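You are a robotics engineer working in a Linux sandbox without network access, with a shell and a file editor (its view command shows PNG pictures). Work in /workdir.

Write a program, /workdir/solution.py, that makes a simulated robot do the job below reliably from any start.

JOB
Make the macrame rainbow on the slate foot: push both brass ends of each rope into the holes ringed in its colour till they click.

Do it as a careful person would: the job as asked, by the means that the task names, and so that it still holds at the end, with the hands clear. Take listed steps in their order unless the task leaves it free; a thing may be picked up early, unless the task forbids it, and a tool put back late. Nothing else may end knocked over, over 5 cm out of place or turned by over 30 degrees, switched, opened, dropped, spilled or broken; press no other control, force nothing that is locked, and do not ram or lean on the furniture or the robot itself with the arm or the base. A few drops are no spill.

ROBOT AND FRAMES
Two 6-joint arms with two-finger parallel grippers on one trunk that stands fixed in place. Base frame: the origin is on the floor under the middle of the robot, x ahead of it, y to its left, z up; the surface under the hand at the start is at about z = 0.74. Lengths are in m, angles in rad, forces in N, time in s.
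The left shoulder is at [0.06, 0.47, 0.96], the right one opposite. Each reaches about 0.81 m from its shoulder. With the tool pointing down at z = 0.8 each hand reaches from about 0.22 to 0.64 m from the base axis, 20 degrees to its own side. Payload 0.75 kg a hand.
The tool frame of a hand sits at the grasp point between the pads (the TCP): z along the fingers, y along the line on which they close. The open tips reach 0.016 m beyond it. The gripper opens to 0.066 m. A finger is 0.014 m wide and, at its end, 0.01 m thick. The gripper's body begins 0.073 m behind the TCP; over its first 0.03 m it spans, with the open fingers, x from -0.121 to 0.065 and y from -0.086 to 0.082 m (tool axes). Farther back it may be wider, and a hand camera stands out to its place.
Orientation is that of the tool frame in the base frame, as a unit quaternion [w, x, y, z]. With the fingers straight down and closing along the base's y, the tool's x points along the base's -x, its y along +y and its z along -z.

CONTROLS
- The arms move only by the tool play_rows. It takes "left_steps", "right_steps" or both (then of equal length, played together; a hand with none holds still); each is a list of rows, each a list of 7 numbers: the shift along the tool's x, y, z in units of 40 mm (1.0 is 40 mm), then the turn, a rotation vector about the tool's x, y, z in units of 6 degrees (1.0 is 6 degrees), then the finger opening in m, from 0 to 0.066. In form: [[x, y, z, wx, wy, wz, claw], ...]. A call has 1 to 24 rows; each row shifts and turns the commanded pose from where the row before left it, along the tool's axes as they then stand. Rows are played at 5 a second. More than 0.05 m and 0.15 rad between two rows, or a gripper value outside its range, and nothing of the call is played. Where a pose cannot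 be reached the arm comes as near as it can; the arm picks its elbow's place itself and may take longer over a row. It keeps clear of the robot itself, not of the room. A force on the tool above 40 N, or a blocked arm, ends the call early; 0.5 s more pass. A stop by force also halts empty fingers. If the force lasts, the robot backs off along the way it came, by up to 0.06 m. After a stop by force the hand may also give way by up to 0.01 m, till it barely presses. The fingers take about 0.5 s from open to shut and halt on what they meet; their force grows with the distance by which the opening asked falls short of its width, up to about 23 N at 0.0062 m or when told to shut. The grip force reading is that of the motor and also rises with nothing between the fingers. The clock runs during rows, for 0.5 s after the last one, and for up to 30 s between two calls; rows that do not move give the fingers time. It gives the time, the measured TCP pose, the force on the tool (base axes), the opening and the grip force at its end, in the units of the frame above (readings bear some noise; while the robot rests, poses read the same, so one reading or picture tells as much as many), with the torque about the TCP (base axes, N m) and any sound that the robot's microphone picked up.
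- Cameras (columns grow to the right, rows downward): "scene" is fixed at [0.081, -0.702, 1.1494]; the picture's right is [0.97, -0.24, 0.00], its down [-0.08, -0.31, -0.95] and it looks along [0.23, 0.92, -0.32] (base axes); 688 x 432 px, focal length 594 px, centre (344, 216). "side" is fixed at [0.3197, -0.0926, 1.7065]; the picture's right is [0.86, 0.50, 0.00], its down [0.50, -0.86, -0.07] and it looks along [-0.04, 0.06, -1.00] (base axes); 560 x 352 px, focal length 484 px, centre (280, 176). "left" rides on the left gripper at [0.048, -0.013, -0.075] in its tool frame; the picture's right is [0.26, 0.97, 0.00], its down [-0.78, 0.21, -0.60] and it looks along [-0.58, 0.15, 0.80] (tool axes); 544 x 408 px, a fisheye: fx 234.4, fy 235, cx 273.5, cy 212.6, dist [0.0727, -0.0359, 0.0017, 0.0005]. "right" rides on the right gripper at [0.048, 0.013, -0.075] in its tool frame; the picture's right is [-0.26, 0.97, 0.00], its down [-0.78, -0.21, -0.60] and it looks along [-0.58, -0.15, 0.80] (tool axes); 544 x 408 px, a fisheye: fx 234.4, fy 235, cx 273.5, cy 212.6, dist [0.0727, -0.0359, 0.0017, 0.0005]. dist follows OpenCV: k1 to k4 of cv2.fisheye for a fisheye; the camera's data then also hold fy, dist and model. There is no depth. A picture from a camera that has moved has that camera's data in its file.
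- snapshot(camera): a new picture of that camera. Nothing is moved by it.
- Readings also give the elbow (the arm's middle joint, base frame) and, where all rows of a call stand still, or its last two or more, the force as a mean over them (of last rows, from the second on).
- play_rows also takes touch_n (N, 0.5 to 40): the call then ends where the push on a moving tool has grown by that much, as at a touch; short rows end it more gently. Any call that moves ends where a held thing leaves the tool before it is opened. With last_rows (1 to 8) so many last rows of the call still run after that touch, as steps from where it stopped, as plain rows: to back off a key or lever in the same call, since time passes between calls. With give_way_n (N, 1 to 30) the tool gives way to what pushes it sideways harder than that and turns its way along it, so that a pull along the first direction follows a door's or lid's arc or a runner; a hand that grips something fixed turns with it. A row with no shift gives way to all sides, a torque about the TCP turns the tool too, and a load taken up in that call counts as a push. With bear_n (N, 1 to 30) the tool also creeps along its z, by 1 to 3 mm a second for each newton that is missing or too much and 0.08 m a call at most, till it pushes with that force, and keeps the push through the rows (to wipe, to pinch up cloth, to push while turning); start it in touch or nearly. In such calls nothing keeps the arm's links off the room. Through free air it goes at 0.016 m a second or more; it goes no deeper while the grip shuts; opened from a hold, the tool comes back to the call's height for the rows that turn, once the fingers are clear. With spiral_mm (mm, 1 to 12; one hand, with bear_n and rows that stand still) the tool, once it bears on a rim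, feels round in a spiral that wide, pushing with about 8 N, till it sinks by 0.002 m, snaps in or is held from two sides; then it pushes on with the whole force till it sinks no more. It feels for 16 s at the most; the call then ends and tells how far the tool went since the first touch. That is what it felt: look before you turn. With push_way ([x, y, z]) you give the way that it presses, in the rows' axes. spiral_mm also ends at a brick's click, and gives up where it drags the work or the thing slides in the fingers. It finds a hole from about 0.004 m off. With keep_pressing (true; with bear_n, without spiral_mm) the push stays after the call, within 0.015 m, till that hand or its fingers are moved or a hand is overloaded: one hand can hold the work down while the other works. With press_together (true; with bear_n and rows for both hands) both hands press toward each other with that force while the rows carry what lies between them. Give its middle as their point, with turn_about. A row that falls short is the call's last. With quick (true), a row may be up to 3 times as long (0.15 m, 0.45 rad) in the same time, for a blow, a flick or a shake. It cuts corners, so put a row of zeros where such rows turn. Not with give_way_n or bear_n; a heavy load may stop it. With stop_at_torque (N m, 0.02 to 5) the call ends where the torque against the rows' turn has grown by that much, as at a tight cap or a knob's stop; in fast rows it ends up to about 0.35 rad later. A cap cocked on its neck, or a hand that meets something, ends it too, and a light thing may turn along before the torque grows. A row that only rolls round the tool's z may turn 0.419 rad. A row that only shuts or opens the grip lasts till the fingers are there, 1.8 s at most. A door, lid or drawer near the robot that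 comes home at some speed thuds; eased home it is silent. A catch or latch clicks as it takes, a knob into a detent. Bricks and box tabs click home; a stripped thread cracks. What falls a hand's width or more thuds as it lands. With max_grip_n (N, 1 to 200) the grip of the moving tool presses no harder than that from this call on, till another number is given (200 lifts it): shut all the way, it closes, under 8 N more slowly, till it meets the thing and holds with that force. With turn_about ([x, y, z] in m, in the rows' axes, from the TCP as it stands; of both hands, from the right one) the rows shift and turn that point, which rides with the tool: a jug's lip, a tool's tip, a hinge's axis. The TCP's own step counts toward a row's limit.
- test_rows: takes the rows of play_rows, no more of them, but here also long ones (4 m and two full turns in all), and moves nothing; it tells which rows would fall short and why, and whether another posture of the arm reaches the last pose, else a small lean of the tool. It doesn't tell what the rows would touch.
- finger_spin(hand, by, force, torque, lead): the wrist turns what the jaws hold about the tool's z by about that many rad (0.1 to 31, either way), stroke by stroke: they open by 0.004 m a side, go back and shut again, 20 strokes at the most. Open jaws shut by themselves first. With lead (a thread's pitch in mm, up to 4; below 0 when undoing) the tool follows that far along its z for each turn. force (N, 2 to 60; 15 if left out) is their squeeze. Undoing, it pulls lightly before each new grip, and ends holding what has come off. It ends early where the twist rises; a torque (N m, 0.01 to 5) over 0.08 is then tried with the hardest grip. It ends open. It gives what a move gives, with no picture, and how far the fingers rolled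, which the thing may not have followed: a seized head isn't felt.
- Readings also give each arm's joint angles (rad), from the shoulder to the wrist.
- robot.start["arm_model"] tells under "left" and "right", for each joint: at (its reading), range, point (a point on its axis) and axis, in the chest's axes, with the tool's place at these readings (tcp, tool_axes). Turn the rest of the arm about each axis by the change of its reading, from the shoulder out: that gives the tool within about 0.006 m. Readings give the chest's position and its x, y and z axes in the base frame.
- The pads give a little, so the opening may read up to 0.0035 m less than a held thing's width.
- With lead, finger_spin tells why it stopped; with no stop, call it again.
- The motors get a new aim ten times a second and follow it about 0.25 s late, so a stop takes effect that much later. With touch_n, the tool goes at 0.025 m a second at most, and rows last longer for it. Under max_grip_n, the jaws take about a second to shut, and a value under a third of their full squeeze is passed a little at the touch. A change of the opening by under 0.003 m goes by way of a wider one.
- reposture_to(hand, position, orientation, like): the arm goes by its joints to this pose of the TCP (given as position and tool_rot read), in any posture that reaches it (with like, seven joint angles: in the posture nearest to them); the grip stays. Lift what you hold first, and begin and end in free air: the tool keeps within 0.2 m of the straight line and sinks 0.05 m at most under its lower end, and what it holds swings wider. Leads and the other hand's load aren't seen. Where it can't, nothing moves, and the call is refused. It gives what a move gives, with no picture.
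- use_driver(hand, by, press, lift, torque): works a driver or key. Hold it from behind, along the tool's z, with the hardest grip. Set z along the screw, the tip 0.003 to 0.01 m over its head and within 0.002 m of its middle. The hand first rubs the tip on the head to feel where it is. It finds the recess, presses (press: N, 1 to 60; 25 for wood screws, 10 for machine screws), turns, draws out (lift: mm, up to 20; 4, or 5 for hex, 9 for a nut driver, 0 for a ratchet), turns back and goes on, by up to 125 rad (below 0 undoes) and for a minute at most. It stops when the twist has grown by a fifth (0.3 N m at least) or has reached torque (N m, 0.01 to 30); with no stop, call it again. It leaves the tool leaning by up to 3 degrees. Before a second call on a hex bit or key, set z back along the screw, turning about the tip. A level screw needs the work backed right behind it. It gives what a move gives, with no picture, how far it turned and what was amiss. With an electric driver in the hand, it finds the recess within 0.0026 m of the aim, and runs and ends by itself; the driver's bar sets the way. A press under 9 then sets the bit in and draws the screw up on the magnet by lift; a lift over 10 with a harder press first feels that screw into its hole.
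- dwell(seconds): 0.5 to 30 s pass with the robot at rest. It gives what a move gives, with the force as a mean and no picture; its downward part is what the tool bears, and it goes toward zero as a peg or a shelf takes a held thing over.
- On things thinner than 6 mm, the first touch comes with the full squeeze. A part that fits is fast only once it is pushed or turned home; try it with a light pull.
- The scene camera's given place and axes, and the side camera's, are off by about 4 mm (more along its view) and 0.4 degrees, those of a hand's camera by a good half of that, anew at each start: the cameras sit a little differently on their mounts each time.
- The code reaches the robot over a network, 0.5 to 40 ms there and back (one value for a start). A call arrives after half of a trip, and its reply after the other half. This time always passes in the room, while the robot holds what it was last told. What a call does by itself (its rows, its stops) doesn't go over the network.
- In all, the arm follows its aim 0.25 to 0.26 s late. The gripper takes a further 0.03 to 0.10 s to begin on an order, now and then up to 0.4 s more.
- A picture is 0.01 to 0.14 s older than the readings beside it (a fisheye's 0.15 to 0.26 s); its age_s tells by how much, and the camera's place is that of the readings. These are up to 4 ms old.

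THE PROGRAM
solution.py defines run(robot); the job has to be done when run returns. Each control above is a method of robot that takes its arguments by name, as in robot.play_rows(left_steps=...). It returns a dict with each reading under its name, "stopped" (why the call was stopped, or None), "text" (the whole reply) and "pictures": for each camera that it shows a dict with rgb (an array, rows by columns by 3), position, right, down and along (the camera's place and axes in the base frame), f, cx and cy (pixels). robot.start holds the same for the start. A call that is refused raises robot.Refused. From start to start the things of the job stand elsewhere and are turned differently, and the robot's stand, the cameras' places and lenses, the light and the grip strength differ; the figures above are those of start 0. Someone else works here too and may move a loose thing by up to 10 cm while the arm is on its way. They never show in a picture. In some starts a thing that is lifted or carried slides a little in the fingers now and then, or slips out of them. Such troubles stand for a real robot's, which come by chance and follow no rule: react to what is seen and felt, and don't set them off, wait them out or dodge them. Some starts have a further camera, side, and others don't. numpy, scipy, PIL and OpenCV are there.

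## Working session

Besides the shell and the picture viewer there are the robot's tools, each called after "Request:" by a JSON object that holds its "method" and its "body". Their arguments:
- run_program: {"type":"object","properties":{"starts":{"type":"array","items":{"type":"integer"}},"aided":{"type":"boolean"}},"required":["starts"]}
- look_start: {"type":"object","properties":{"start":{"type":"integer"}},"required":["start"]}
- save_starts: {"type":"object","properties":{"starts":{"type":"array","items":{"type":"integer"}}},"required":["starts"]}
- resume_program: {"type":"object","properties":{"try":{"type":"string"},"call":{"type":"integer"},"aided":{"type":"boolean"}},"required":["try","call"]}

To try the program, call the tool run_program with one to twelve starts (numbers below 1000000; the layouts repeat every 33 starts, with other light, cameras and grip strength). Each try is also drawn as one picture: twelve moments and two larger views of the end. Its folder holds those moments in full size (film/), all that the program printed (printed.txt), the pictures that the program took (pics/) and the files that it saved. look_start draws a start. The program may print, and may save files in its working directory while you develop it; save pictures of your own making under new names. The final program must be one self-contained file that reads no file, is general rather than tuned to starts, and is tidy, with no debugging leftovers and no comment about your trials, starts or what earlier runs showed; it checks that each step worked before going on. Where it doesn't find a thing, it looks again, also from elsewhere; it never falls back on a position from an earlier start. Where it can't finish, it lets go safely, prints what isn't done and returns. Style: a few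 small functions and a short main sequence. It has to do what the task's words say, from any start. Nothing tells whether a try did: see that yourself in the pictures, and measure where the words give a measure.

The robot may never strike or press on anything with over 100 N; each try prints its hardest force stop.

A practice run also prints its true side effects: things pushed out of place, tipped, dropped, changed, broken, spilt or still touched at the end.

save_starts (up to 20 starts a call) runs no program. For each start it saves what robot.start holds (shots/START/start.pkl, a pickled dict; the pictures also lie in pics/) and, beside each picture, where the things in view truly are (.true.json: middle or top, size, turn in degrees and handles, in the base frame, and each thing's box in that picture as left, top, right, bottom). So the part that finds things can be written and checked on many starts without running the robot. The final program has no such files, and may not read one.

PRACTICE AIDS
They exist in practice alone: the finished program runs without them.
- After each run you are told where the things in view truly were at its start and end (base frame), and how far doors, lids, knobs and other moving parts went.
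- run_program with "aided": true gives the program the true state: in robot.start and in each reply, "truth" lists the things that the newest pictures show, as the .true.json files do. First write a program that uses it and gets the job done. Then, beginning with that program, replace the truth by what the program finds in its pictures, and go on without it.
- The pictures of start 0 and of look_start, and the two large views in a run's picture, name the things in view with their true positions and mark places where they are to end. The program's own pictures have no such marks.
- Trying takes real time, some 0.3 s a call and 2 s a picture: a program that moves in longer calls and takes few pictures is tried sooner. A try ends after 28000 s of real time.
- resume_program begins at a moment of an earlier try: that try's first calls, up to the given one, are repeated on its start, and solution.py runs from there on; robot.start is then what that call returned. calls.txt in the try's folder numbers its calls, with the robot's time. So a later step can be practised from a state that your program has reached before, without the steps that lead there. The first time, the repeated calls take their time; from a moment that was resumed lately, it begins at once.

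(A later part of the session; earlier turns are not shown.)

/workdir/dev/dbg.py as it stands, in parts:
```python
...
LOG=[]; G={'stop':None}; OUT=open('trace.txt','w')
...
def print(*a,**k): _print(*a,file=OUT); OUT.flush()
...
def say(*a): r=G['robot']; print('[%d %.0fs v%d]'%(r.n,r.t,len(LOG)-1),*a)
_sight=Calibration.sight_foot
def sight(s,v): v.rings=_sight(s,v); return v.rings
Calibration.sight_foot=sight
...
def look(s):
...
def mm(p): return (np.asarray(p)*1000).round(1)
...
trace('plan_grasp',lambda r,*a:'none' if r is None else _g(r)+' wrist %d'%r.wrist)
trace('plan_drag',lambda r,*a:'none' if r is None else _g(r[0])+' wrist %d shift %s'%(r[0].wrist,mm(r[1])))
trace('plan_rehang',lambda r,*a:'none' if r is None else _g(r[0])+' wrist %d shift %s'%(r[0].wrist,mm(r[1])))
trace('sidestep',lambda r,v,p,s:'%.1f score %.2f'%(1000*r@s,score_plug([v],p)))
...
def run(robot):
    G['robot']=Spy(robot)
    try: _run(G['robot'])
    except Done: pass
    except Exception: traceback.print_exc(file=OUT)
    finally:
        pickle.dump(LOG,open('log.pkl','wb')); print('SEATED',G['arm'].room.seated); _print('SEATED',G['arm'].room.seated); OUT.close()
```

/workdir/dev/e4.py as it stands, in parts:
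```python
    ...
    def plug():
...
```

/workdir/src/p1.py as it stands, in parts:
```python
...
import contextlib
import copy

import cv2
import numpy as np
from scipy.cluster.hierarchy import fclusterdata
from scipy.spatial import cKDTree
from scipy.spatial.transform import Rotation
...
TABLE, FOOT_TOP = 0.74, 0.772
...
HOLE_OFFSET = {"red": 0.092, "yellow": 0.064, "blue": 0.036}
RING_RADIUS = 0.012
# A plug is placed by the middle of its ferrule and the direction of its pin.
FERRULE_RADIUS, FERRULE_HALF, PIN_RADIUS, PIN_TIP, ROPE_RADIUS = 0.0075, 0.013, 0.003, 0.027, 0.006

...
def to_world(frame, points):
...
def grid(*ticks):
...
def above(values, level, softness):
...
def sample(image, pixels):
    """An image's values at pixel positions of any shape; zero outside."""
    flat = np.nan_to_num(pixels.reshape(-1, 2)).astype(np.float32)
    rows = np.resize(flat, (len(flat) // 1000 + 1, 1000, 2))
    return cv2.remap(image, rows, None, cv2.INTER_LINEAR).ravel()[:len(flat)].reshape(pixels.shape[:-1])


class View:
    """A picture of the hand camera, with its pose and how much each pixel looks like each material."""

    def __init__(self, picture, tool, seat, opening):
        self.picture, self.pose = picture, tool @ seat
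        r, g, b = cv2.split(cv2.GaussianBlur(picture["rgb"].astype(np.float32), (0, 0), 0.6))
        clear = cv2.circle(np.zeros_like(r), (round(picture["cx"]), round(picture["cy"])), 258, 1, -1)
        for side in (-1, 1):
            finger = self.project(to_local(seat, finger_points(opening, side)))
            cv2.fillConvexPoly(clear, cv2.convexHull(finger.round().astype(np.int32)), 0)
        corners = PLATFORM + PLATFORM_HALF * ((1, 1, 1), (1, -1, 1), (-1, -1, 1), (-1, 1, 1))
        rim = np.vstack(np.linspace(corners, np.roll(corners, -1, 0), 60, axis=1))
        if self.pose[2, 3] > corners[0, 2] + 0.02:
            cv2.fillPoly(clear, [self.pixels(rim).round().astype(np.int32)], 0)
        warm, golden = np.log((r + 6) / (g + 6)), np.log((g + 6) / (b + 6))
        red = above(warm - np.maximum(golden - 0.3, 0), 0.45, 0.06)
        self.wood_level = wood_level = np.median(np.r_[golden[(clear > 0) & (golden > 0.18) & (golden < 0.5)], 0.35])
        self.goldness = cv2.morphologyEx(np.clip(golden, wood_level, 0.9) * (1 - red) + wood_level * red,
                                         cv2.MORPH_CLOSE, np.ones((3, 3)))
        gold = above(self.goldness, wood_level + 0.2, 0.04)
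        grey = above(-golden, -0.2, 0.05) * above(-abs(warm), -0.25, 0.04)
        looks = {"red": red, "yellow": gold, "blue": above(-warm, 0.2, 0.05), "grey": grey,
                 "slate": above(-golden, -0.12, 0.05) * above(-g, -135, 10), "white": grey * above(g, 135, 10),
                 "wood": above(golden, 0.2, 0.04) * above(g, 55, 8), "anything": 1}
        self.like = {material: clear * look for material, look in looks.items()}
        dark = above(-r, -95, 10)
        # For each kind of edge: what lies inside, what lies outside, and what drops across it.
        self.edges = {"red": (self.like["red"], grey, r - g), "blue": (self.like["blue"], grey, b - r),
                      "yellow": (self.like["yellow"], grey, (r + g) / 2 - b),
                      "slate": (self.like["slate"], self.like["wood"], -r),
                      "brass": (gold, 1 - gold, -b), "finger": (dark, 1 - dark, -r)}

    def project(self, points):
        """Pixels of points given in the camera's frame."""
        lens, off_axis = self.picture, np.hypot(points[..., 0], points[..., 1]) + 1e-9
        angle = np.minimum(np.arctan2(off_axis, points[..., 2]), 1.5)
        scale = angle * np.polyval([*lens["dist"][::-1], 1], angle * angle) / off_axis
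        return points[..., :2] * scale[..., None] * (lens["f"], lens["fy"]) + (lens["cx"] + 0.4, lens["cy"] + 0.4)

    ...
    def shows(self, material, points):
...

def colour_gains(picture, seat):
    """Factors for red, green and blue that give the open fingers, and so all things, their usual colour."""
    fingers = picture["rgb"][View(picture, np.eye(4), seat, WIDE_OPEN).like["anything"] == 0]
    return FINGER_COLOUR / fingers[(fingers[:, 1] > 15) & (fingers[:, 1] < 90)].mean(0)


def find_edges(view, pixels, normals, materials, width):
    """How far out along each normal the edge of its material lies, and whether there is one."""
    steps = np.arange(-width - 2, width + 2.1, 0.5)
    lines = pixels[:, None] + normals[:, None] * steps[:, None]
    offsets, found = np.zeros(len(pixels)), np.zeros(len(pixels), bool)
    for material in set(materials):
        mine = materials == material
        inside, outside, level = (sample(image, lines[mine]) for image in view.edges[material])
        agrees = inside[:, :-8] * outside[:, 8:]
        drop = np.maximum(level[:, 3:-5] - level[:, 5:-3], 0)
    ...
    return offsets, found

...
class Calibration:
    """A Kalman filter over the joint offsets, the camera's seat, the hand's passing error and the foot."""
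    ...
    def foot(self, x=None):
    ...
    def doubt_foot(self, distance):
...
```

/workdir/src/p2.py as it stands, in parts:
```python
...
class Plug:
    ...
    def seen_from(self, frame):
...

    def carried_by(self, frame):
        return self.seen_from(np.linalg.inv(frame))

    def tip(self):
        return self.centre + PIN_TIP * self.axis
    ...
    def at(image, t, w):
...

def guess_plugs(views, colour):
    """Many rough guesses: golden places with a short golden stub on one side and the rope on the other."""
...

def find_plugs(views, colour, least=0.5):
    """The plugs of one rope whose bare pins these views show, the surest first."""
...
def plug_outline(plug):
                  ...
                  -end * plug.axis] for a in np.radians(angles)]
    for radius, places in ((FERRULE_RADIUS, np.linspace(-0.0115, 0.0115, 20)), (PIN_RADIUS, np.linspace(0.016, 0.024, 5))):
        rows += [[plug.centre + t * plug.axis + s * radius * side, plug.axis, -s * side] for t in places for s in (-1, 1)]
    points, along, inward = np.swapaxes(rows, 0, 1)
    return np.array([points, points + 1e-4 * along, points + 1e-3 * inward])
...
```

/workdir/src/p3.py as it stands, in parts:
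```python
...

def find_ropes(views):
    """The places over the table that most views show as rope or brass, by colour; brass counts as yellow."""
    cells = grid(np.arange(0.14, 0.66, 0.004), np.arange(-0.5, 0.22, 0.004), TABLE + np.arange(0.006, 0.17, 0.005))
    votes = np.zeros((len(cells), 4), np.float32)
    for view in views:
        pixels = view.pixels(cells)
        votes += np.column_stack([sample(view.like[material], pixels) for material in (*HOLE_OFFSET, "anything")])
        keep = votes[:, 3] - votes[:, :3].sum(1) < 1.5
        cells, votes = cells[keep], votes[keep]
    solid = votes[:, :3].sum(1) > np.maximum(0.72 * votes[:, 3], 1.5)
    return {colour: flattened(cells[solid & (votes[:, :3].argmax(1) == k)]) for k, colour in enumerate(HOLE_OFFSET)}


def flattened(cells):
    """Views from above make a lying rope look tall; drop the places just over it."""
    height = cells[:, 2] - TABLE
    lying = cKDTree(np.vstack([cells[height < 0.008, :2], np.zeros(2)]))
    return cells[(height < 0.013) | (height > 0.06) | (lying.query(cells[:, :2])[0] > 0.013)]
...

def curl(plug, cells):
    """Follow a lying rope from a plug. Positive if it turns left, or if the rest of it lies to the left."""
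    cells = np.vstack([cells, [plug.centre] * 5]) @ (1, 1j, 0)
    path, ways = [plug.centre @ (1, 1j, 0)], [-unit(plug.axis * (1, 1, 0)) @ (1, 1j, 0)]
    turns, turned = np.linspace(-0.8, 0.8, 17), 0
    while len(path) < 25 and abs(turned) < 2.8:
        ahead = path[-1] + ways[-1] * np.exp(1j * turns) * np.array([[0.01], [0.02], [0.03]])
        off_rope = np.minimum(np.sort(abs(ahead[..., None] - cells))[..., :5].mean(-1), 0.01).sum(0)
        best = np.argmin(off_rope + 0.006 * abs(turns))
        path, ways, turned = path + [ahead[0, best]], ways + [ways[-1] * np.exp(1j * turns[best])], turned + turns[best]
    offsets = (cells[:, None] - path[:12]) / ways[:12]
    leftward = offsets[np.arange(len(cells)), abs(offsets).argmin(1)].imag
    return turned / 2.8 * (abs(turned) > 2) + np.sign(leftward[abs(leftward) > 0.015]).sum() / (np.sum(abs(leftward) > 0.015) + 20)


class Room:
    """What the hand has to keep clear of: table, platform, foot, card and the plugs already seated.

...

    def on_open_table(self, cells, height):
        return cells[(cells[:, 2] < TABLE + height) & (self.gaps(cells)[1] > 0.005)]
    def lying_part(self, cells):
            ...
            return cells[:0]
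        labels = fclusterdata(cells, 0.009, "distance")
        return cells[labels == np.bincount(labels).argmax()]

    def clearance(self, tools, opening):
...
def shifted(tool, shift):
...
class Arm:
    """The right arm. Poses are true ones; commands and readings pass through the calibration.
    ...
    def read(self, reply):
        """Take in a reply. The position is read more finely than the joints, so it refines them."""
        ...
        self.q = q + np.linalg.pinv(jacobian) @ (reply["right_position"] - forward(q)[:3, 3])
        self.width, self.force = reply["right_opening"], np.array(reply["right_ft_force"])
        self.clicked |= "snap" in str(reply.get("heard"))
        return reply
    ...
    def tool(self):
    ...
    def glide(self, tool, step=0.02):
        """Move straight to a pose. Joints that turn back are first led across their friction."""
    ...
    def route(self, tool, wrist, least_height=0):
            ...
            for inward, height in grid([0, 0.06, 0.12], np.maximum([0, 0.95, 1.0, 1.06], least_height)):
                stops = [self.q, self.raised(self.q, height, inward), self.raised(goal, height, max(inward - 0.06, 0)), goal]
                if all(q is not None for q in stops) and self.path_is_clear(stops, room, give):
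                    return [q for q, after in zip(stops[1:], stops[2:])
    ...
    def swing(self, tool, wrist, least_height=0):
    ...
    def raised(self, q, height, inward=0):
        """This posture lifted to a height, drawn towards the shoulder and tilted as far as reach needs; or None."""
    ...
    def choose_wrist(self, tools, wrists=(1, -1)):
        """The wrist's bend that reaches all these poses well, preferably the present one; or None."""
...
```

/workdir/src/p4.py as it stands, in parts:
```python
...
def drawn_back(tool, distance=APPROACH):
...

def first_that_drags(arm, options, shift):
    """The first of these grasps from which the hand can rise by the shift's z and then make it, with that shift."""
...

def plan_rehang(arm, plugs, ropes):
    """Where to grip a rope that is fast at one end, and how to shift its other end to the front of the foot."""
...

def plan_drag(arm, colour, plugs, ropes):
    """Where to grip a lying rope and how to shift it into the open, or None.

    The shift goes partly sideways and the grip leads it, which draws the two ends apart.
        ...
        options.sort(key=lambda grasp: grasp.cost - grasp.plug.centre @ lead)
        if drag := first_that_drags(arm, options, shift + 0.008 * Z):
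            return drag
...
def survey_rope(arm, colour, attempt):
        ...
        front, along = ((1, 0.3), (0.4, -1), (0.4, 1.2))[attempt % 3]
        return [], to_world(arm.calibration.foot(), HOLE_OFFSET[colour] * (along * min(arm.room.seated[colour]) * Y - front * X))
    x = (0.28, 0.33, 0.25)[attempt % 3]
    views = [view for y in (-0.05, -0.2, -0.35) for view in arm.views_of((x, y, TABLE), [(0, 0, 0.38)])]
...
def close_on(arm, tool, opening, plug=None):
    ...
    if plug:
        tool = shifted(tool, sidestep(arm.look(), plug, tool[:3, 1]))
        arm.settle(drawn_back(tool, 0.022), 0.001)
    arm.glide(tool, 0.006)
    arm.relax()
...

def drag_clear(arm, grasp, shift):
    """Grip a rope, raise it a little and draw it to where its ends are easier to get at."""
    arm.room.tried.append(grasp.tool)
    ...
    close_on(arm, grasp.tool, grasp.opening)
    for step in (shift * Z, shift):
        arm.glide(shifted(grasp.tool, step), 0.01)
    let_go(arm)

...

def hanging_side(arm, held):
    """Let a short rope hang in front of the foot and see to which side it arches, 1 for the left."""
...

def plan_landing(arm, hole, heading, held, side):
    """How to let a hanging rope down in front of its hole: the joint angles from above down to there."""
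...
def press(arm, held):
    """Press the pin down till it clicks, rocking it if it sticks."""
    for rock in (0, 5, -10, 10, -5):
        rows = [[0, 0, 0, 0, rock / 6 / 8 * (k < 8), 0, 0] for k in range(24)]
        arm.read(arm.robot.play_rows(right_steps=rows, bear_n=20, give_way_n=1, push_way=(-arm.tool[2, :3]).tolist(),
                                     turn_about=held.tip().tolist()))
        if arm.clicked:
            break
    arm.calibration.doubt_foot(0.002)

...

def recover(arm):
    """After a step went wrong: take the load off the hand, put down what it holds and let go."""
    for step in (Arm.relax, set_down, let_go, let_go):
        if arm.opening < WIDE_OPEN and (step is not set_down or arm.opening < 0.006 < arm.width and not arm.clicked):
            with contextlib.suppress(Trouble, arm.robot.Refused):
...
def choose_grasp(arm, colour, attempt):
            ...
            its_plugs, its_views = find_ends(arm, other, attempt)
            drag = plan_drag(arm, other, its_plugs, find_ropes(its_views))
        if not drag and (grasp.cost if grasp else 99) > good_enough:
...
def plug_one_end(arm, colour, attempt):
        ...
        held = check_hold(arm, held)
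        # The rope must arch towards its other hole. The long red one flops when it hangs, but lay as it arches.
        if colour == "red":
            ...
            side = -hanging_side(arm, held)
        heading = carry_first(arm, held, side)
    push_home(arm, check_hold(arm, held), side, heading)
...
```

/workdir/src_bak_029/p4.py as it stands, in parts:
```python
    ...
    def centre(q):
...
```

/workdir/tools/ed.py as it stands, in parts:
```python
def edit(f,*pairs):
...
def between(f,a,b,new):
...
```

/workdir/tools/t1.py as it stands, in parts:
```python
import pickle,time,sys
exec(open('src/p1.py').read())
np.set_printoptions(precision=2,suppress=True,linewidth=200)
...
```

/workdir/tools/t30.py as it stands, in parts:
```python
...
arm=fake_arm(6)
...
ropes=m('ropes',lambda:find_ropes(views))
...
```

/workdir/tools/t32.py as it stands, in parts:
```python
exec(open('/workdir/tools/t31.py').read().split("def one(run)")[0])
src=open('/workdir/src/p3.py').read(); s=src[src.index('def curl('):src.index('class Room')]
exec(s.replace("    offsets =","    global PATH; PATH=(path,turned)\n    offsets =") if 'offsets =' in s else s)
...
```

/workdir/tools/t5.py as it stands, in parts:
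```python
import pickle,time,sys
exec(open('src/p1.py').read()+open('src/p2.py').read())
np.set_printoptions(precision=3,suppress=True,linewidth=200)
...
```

View /workdir/view/a.png

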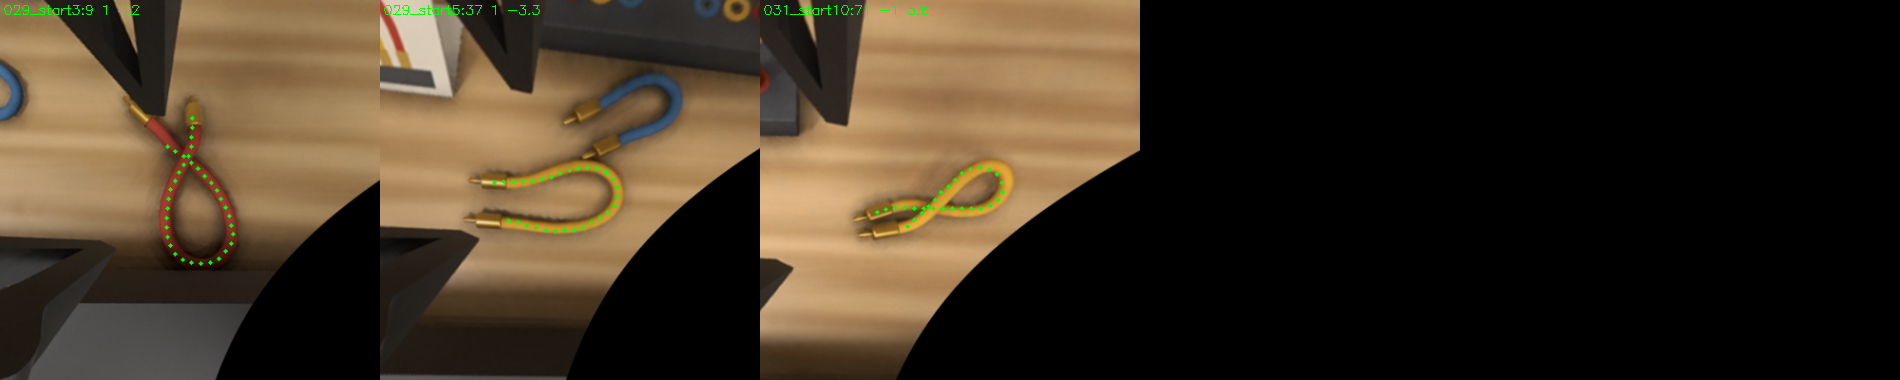

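```bash
cd /workdir; cat tools/ed.py; cat > /tmp/e1.py <<'E'
exec(open('/workdir/tools/ed.py').read())
edit('src/p1.py',
("import copy\n","import copy\nimport functools\n"),
("from scipy.cluster.hierarchy import fclusterdata\n","from scipy.sparse.csgraph import connected_components\n"),
("RING_RADIUS = 0.012\n","ROPE_LENGTH = {\"red\": 0.37, \"yellow\": 0.3, \"blue\": 0.19}\nRING_RADIUS = 0.012\n"),
("FERRULE_RADIUS, FERRULE_HALF, PIN_RADIUS, PIN_TIP, ROPE_RADIUS = 0.0075, 0.013, 0.003, 0.027, 0.006","FERRULE_RADIUS, FERRULE_HALF, PIN_RADIUS, PIN_TIP = 0.0075, 0.013, 0.003, 0.027"),
('''    return cv2.remap(image, rows, None, cv2.INTER_LINEAR).ravel()[:len(flat)].reshape(pixels.shape[:-1])
''','''    return cv2.remap(image, rows, None, cv2.INTER_LINEAR).ravel()[:len(flat)].reshape(pixels.shape[:-1])


def channels(picture):
    return cv2.split(cv2.GaussianBlur(picture["rgb"].astype(np.float32), (0, 0), 0.6))
'''),
("        r, g, b = cv2.split(cv2.GaussianBlur(picture[\"rgb\"].astype(np.float32), (0, 0), 0.6))\n        clear","        r, g, b = channels(picture)\n        clear"),
)
between('src/p1.py',"        self.wood_level = wood_level","    def project(self",
'''        self.wood_level = float(np.median(np.r_[golden[(clear > 0) & (golden > 0.18) & (golden < 0.5)], 0.35]))
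        self.goldness = cv2.morphologyEx(np.clip(golden, self.wood_level, 0.9) * (1 - red) + self.wood_level * red,
                                         cv2.MORPH_CLOSE, np.ones((3, 3)))
        self.grey = above(-golden, -0.2, 0.05) * above(-abs(warm), -0.25, 0.04)
        looks = {"red": red, "yellow": above(self.goldness, self.wood_level + 0.2, 0.04),
                 "blue": above(-warm, 0.2, 0.05), "slate": above(-golden, -0.12, 0.05) * above(-g, -135, 10),
                 "white": self.grey * above(g, 135, 10), "wood": above(golden, 0.2, 0.04) * above(g, 55, 8)}
        self.like = {"anything": clear, **{material: clear * look for material, look in looks.items()}}

''')
edit('src/p1.py',
('''def find_edges(view,''','''@functools.lru_cache(maxsize=1)
def edge_images(view):
    """For each kind of edge: what lies inside, what lies outside, and what drops across it."""
    r, g, b = channels(view.picture)
    like, gold, dark = view.like, above(view.goldness, view.wood_level + 0.2, 0.04), above(-r, -95, 10)
    return {"red": (like["red"], view.grey, r - g), "blue": (like["blue"], view.grey, b - r),
            "yellow": (like["yellow"], view.grey, (r + g) / 2 - b), "slate": (like["slate"], like["wood"], -r),
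            "brass": (gold, 1 - gold, -b), "finger": (dark, 1 - dark, -r)}


def find_edges(view,'''),
("view.edges[material]","edge_images(view)[material]"),
('''def colour_gains(''','''def coverage(views, materials, points):
    """For each material, by how many views each of these points is shown as that."""
    votes = np.zeros((len(materials), len(points)), np.float32)
    for first in range(0, len(points), 20000):
        for view in views:
            pixels = view.pixels(points[first:first + 20000])
            votes[:, first:first + 20000] += [sample(view.like[material], pixels) for material in materials]
    return votes


def colour_gains('''))
E
echo
```

```text
def edit(f,*pairs):
    s=open('/workdir/'+f).read()
    for a,b in pairs:
        assert s.count(a)==1,(f,a,s.count(a))
        s=s.replace(a,b)
    open('/workdir/'+f,'w').write(s)
def between(f,a,b,new):
    s=open('/workdir/'+f).read(); i=s.index(a); j=s.index(b,i+1) if b else len(s)
    open('/workdir/'+f,'w').write(s[:i]+new+s[j:])
```

```bash
cd /workdir; python - <<'E'
s=open('/tmp/e1.py').read()
i=s.index("('''def colour_gains("); s=s[:i]+''')
edit('src/p1.py',("def slopes(",\'\'\'def in_parts(function, rows, size):
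    """Apply a function to so many rows at a time, which bounds the memory it needs."""
    return np.concatenate([function(part) for part in np.array_split(rows, len(rows) // size + 1)])


def slopes(\'\'\'))
'''
exec(s)
between('src/p2.py',"def guess_plugs(","def find_plugs(",'''def golden_places(views):
    """The places over the table that most views show as brass or yellow rope."""
    blurred = [cv2.blur(view.like["yellow"], (5, 5)) for view in views]

    def golden_ones(cells):
        golden = seen = 0
        for view, image in zip(views, blurred):
            pixels = view.pixels(cells)
            golden, seen = golden + sample(image, pixels), seen + sample(view.like["anything"], pixels)
        return cells[(golden > 1.2) & (golden > 0.55 * seen)]

    heights = TABLE + np.arange(0.0075, 0.13, 0.006)
    return in_parts(golden_ones, grid(np.arange(0.12, 0.68, 0.004), np.arange(-0.55, 0.25, 0.004), heights), 30000)


def guess_plugs(views, colour):
    """Many rough guesses: golden places with a short golden stub on one side and the rope on the other."""
    number = np.arange(200)
    rise, angle = (number + 0.5) / 140 - 1, number * np.pi * (3 - np.sqrt(5))
    ways = np.c_[np.sqrt(1 - rise ** 2) * np.cos(angle), np.sqrt(1 - rise ** 2) * np.sin(angle), rise]

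    def hints(cells):
        hint = np.zeros((len(cells), len(ways)), np.float32)
        for view in views:
            body, pin, beyond = (view.shows("yellow", cells[:, None] + t * ways) for t in (-0.006, 0.019, 0.034))
            hint += body * pin * (1 - beyond) * view.shows(colour, cells[:, None] - 0.022 * ways)
        return hint

    places = golden_places(views)
    place, way = np.divmod(np.argsort(-in_parts(hints, places, 150), axis=None)[:30000], len(ways))
    return places[place], ways[way]


''')
between('src/p3.py',"def find_ropes(","def flattened(",'''def find_ropes(views):
    """The places over the table that most views show as rope or brass, by colour; brass counts as yellow."""
    def solid_ones(cells):
        votes = np.zeros((len(cells), 4), np.float32)
        for view in views:
            pixels = view.pixels(cells)
            votes += np.column_stack([sample(view.like[material], pixels) for material in (*HOLE_OFFSET, "anything")])
            keep = votes[:, 3] - votes[:, :3].sum(1) < 1.5
            cells, votes = cells[keep], votes[keep]
        return np.c_[cells, votes[:, :3].argmax(1)][votes[:, :3].sum(1) > np.maximum(0.72 * votes[:, 3], 1.5)]

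    heights = TABLE + np.arange(0.006, 0.17, 0.005)
    solid = in_parts(solid_ones, grid(np.arange(0.14, 0.66, 0.004), np.arange(-0.5, 0.22, 0.004), heights), 30000)
    return {colour: flattened(solid[solid[:, 3] == k, :3]) for k, colour in enumerate(HOLE_OFFSET)}


''')
between('src/p3.py',"def curl(","class Room",'''def curl(plug, cells):
    """The angle by which a lying rope turns to the left from this plug on, along the likeliest of many paths."""
    rope, turns = cKDTree(np.vstack([cells, [plug.centre] * 5])[:, :2]), np.linspace(-0.9, 0.9, 13)
    start = np.arctan2(-plug.axis[1], -plug.axis[0])
    places, ways, costs = plug.centre[None, :2], np.array([start]), np.zeros(1)
    for _ in np.arange(0.02, ROPE_LENGTH[plug.colour], 0.01):
        ways = (ways[:, None] + turns).ravel()
        places = np.repeat(places, len(turns), 0) + 0.01 * np.c_[np.cos(ways), np.sin(ways)]
        costs = (costs[:, None] + turns ** 2).ravel() + np.minimum(rope.query(places, 5)[0].mean(1) / 0.005, 2.5) ** 2
        order = np.argsort(costs)
        distinct = np.unique(np.c_[places / 0.004, ways / 0.25][order].round(), axis=0, return_index=True)[1]
        keep = order[np.sort(distinct)[:300]]
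        places, ways, costs = places[keep], ways[keep], costs[keep]
    return ways[0] - start


''')
edit('src/p3.py',('''        labels = fclusterdata(cells, 0.009, "distance")
''','''        tree = cKDTree(cells)
        labels = connected_components(tree.sparse_distance_matrix(tree, 0.009, output_type="coo_matrix"))[1]
'''),
('''    def on_open_table(self, cells, height):''','''    def on_open_table(self, cells, height):'''))
between('src/p4.py',"def hanging_side(","def plan_landing(","")
between('src/p4.py',"        # The rope must arch towards","        heading = carry_first",'''        side = -1 if curl(grasp.plug, ropes[colour]) > 0 else 1  # the rope must arch towards its other hole
        arm.rise(1.0)
''')
between('src/p4.py',"    for rock in (0, 5","    arm.calibration.doubt_foot(0.002)",'''    for rock in (0, 5, -10, 10, -5):
        rows = [[0, 0, 0, 0, rock / 6 / 8 * (k < 8), 0, 0] for k in range(24)]
        reply = arm.robot.play_rows(right_steps=rows, bear_n=20, give_way_n=1, push_way=(-arm.tool[2, :3]).tolist(),
                                    turn_about=held.tip().tolist())
        if arm.read(reply)["stopped"] or arm.clicked:
            break
''')
E
sed -i "/trace('hanging_side'/d" dev/dbg.py; python tools/t30.py; grep -n "stopped" runs/03[01]_*/trace.txt | cut -c1-210 | head -30
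```

```text
base 111.921875
views kept 53 peak 62 MB  0.1s rss 158
guess kept 1 peak 34 MB  0.9s rss 185
score kept 0 peak 29 MB  0.3s rss 185
find kept 0 peak 34 MB  1.3s rss 186
ropes kept 0 peak 37 MB  0.4s rss 199
{'red': 465, 'yellow': 682, 'blue': 0}
lying kept 0 peak 0 MB  0.0s rss 199
card kept 0 peak 2 MB  0.1s rss 199
drag kept 0 peak 1 MB  3.3s rss 199
runs/030_start19/trace.txt:164:   [447 652.8 reposture_to] {'stopped': 'stopped (right hand): the held thing left the tool; the commanded pose is now the measured one', 'stopped (right hand)': 'the held thing l
runs/030_start4/trace.txt:137:   [388 578.5 reposture_to] {'stopped': 'stopped (right hand): the held thing left the tool; the commanded pose is now the measured one', 'stopped (right hand)': 'the held thing le
runs/030_start4/trace.txt:138:yellow rope: the arm fell short: stopped (right hand): the held thing left the tool; the commanded pose is now the measured one
runs/030_start9/trace.txt:65:   [170 235.6 play_rows] {'stopped': 'stopped in row 8 (right hand): the held thing left the tool; the commanded pose is now the measured one', 'stopped in row 8 (right hand)': 'the
runs/030_start9/trace.txt:66:yellow rope: the arm fell short: stopped in row 8 (right hand): the held thing left the tool; the commanded pose is now the measured one
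runs/031_start14/trace.txt:125:   [314 402.4 play_rows] {'stopped': 'stopped in row 10 (right hand): the force on the tool passed its limit at 40 N (the readings are from after the stop); the commanded pose is 
runs/031_start14/trace.txt:127:   [315 405.4 play_rows] {'stopped': 'stopped in row 13 (right hand): the force on the tool passed its limit at 47 N (the readings are from after the stop); the commanded pose is 
runs/031_start14/trace.txt:129:   [316 406.7 play_rows] {'stopped': 'stopped in row 4 (right hand): the force on the tool passed its limit at 46 N (the readings are from after the stop); the commanded pose is n
runs/031_start41/trace.txt:92:   [252 314.8 play_rows] {'stopped': 'stopped in row 7 (right hand): the held thing left the tool; the commanded pose is now the measured one', 'stopped in row 7 (right hand)': 'th
runs/031_start41/trace.txt:93:yellow rope: the arm fell short: stopped in row 7 (right hand): the held thing left the tool; the commanded pose is now the measured one
runs/031_start48/trace.txt:11:   [50 55.3 play_rows] {'stopped': 'stopped in row 7 (right hand): the held thing left the tool; the commanded pose is now the measured one', 'stopped in row 7 (right hand)': 'the 
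runs/031_start48/trace.txt:12:red rope: the arm fell short: stopped in row 7 (right hand): the held thing left the tool; the commanded pose is now the measured one
```

```bash
cd /workdir; python - <<'E'
exec(open('/workdir/tools/ed.py').read())
between('src/p4.py',"def first_that_drags(","def plan_rehang(",'''def first_that_drags(arm, options, shift, lift=0):
    """The first of these grasps from which the hand can rise and make this shift, and the poses it then passes."""
    for grasp in options:
        way = [shifted(grasp.tool, step) for step in ((shift[2] + lift) * Z, shift + lift * Z, shift)]
        passed = [grasp.tool, *np.linspace(way[0], way[1], 8), way[2]]
        wrist = arm.choose_wrist([drawn_back(grasp.tool), *passed, drawn_back(way[2])])
        if wrist and arm.room.clearance(passed[1:], grasp.opening) > 0.004:
            return grasp._replace(wrist=wrist), way if lift else way[:2]
    return None


''')
edit('src/p4.py',
('''def plan_drag(arm, colour, plugs, ropes):
    """Where to grip a lying rope and how to shift it into the open, or None.
''','''def plan_drag(arm, colour, plugs, ropes, lift=0):
    """Where to grip a lying rope and how to shift it into the open, lifted so far on the way; or None.
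'''),
("first_that_drags(arm, options, shift + 0.008 * Z)","first_that_drags(arm, options, shift + 0.008 * Z, lift)"),
('''def drag_clear(arm, grasp, shift):
    """Grip a rope, raise it a little and draw it to where its ends are easier to get at."""''','''def drag_clear(arm, grasp, way):
    """Grip a rope, lead it through these poses of the hand and let go."""'''),
('''    for step in (shift * Z, shift):
        arm.glide(shifted(grasp.tool, step), 0.01)
''','''    for tool in way:
        arm.glide(tool, 0.01)
'''),
("drag = plan_drag(arm, other, its_plugs, find_ropes(its_views))","drag = plan_drag(arm, other, its_plugs, find_ropes(its_views), lift=0 if fast else 0.08)"),
('''    arm.look()
    failures = collections.Counter()
''','''    arm.look()
    home, failures = arm.tool, collections.Counter()
'''),
('''            recover(arm)
    for colour''','''            recover(arm)
    with contextlib.suppress(Trouble, robot.Refused):
        arm.swing(home, 1)
    for colour'''))
edit('dev/dbg.py',("' wrist %d shift %s'%(r[0].wrist,mm(r[1])))\ntrace('plan_rehang'","' wrist %d shift %s n%d'%(r[0].wrist,mm(r[1][-1][:3,3]-r[0].tool[:3,3]),len(r[1])))\ntrace('plan_rehang'"),
("' wrist %d shift %s'%(r[0].wrist,mm(r[1])))","' wrist %d shift %s'%(r[0].wrist,mm(r[1][-1][:3,3]-r[0].tool[:3,3])))"),
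("print('SEATED',G['arm'].room.seated);  _print" if 0 else "pickle.dump(LOG,open('log.pkl','wb'));","pickle.dump(LOG,open('log.pkl','wb')); print('RSS',__import__('resource').getrusage(0).ru_maxrss//1024);"))
E
cat mk.sh; awk 'length>120{print FILENAME":"FNR": "length}' src/p?.py; python -m pyflakes --version; cat src/p?.py > /tmp/all.py; python - <<'E'
import re,collections
s=open('/tmp/all.py').read()
c=collections.Counter(re.findall(r'[A-Za-z_]\w*',s))
code=re.sub(r'""".*?"""|#.*?\n','',s,flags=re.S)
c=collections.Counter(re.findall(r'[A-Za-z_]\w*',code))
print([k for k,v in c.items() if v==1])
E
```

```text
#!/bin/bash
# usage: mk.sh True|False [extra python line]
cd /workdir; (cat src/p?.py; echo; echo "AIDED=$1"; cat dev/dbg.py; echo "$2") > solution.py; python -m py_compile solution.py && echo built
src/p2.py:158: 123
src/p2.py:159: 122
src/p3.py:319: 125
src/p4.py:204: 129
['numpy', 'sparse', 'csgraph', 'keepdims', 'Rodrigues', 'as_rotvec', 'meshgrid', 'indexing', 'ij', 'array_split', 'tanh', 'nan_to_num', 'resize', 'remap', 'INTER_LINEAR', 'GaussianBlur', 'circle', 'zeros_like', 'fillConvexPoly', 'convexHull', 'fillPoly', 'polyval', 'dist', 'fy', 'lru_cache', 'maxsize', 'unravel_index', 'deepcopy', 'carried_by', 'broadcast_arrays', 'prod', 'default_rng', 'normal', 'multivariate_normal', 'divmod', 'enumerate', 'getStructuringElement', 'MORPH_ELLIPSE', 'erode', 'unique', 'return_index', 'sparse_distance_matrix', 'output_type', 'coo_matrix', 'bincount', 'map', 'Exception', 'as_quat', 'degrees', 'copysign', 'left_tool_rot', 'left_position', 'from_quat', 'left_steps', 'delete', 'right_joint', 'pinv', 'right_position', 'force', 'right_opening', 'right_ft_force', 'snap', 'str', 'get', 'heard', 'snapshot', 'ascontiguousarray', 'text', 'reposture_to', 'orientation', 'took',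 'another', 'posture', 'ptp', 'namedtuple', 'continue', 'distance_upper_bound', 'any', 'query_ball_point', 'reverse', 'full_matrices', 'list', 'something', 'closed', 'nothing', 'wrong', 'thing', 'hidden', 'slipped', 'diff', 'to', 'bear_n', 'give_way_n', 'push_way', 'turn_about', 'add', 'go', 'far', 'find', 'its', 'loose', 'can', 'gripped', 'cannot', 'looked', 'an', 'come', 'next', 'run', 'Counter', 'Not', 'done', 'are', 'plugged']
python3.13: No module named pyflakes
```

```bash
cd /workdir; python - <<'E'
exec(open('/workdir/tools/ed.py').read())
edit('src/p2.py',('''    def carried_by(self, frame):
        return self.seen_from(np.linalg.inv(frame))

''',''),
('''    for radius, places in ((FERRULE_RADIUS, np.linspace(-0.0115, 0.0115, 20)), (PIN_RADIUS, np.linspace(0.016, 0.024, 5))):
        rows += [[plug.centre + t * plug.axis + s * radius * side, plug.axis, -s * side] for t in places for s in (-1, 1)]
''','''    for radius, span in ((FERRULE_RADIUS, (-0.0115, 0.0115, 20)), (PIN_RADIUS, (0.016, 0.024, 5))):
        rows += [[plug.centre + t * plug.axis + s * radius * side, plug.axis, -s * side]
                 for t, s in grid(np.linspace(*span), [-1, 1])]
'''))
edit('src/p3.py',('''                stops = [self.q, self.raised(self.q, height, inward), self.raised(goal, height, max(inward - 0.06, 0)), goal]
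''','''                up, over = self.raised(self.q, height, inward), self.raised(goal, height, max(inward - 0.06, 0))
                stops = [self.q, up, over, goal]
'''),
('''        self.width, self.force = reply["right_opening"], np.array(reply["right_ft_force"])
''','''        self.width = reply["right_opening"]
'''))
edit('src/p4.py',('''        return [], to_world(arm.calibration.foot(), HOLE_OFFSET[colour] * (along * min(arm.room.seated[colour]) * Y - front * X))
''','''        side = min(arm.room.seated[colour])
        return [], to_world(arm.calibration.foot(), HOLE_OFFSET[colour] * (along * side * Y - front * X))
'''))
edit('dev/dbg.py',("_sight=Calibration.sight_foot\n","_read=Arm.read\ndef read(s,r): s.force=np.array(r['right_ft_force']); return _read(s,r)\nArm.read=read\n_sight=Calibration.sight_foot\n"))
E
awk 'length>120{print FILENAME":"FNR": "length}' src/p?.py; ./mk.sh True "G['max']=7"; python tools/t25.py 031_start10:39 031_start10:82; cat > /tmp/mon.sh <<'E'
while true; do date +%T; free -m | sed -n 2p; ps -eo rss,pcpu,user,args --sort=-rss | head -4 | cut -c1-150; sleep 20; done > /tmp/mon.txt
E
nohup bash /tmp/mon.sh >/dev/null 2>&1 &
```

```text
built
031_start10:39 yellow
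    cost 1.02 foot [-158.   65.  -24.] ax [0.04 1.   0.01] z [ 0.09  0.47 -0.88] w1 op 0.021 y 3.5 way None (0s) route True
    cost 1.52 foot [-197.   64.  -25.] ax [-0.01  1.    0.  ] z [-0.17  0.47 -0.87] w1 op 0.021 y 3.5 way None (1s)
    cost 2.52 foot [-158.   65.  -24.] ax [0.04 1.   0.01] z [ 0.09  0.47 -0.88] w1 op 0.021 y 3.5 way None (2s)
031_start10:82 yellow
    cost 0.60 foot [-13.  30.  27.] ax [-0.35 -0.14 -0.93] z [ 0.66 -0.05 -0.75] w1 op 0.021 y 3.5 way None (1s) route True
    cost 1.72 foot [-13.  30.  27.] ax [-0.35 -0.14 -0.93] z [ 0.65 -0.28 -0.71] w1 op 0.021 y 3.5 way None (2s)
    cost 2.86 foot [-13.  30.  27.] ax [-0.35 -0.14 -0.93] z [ 0.64  0.1  -0.76] w1 op 0.021 y 3.5 way None (3s)
```

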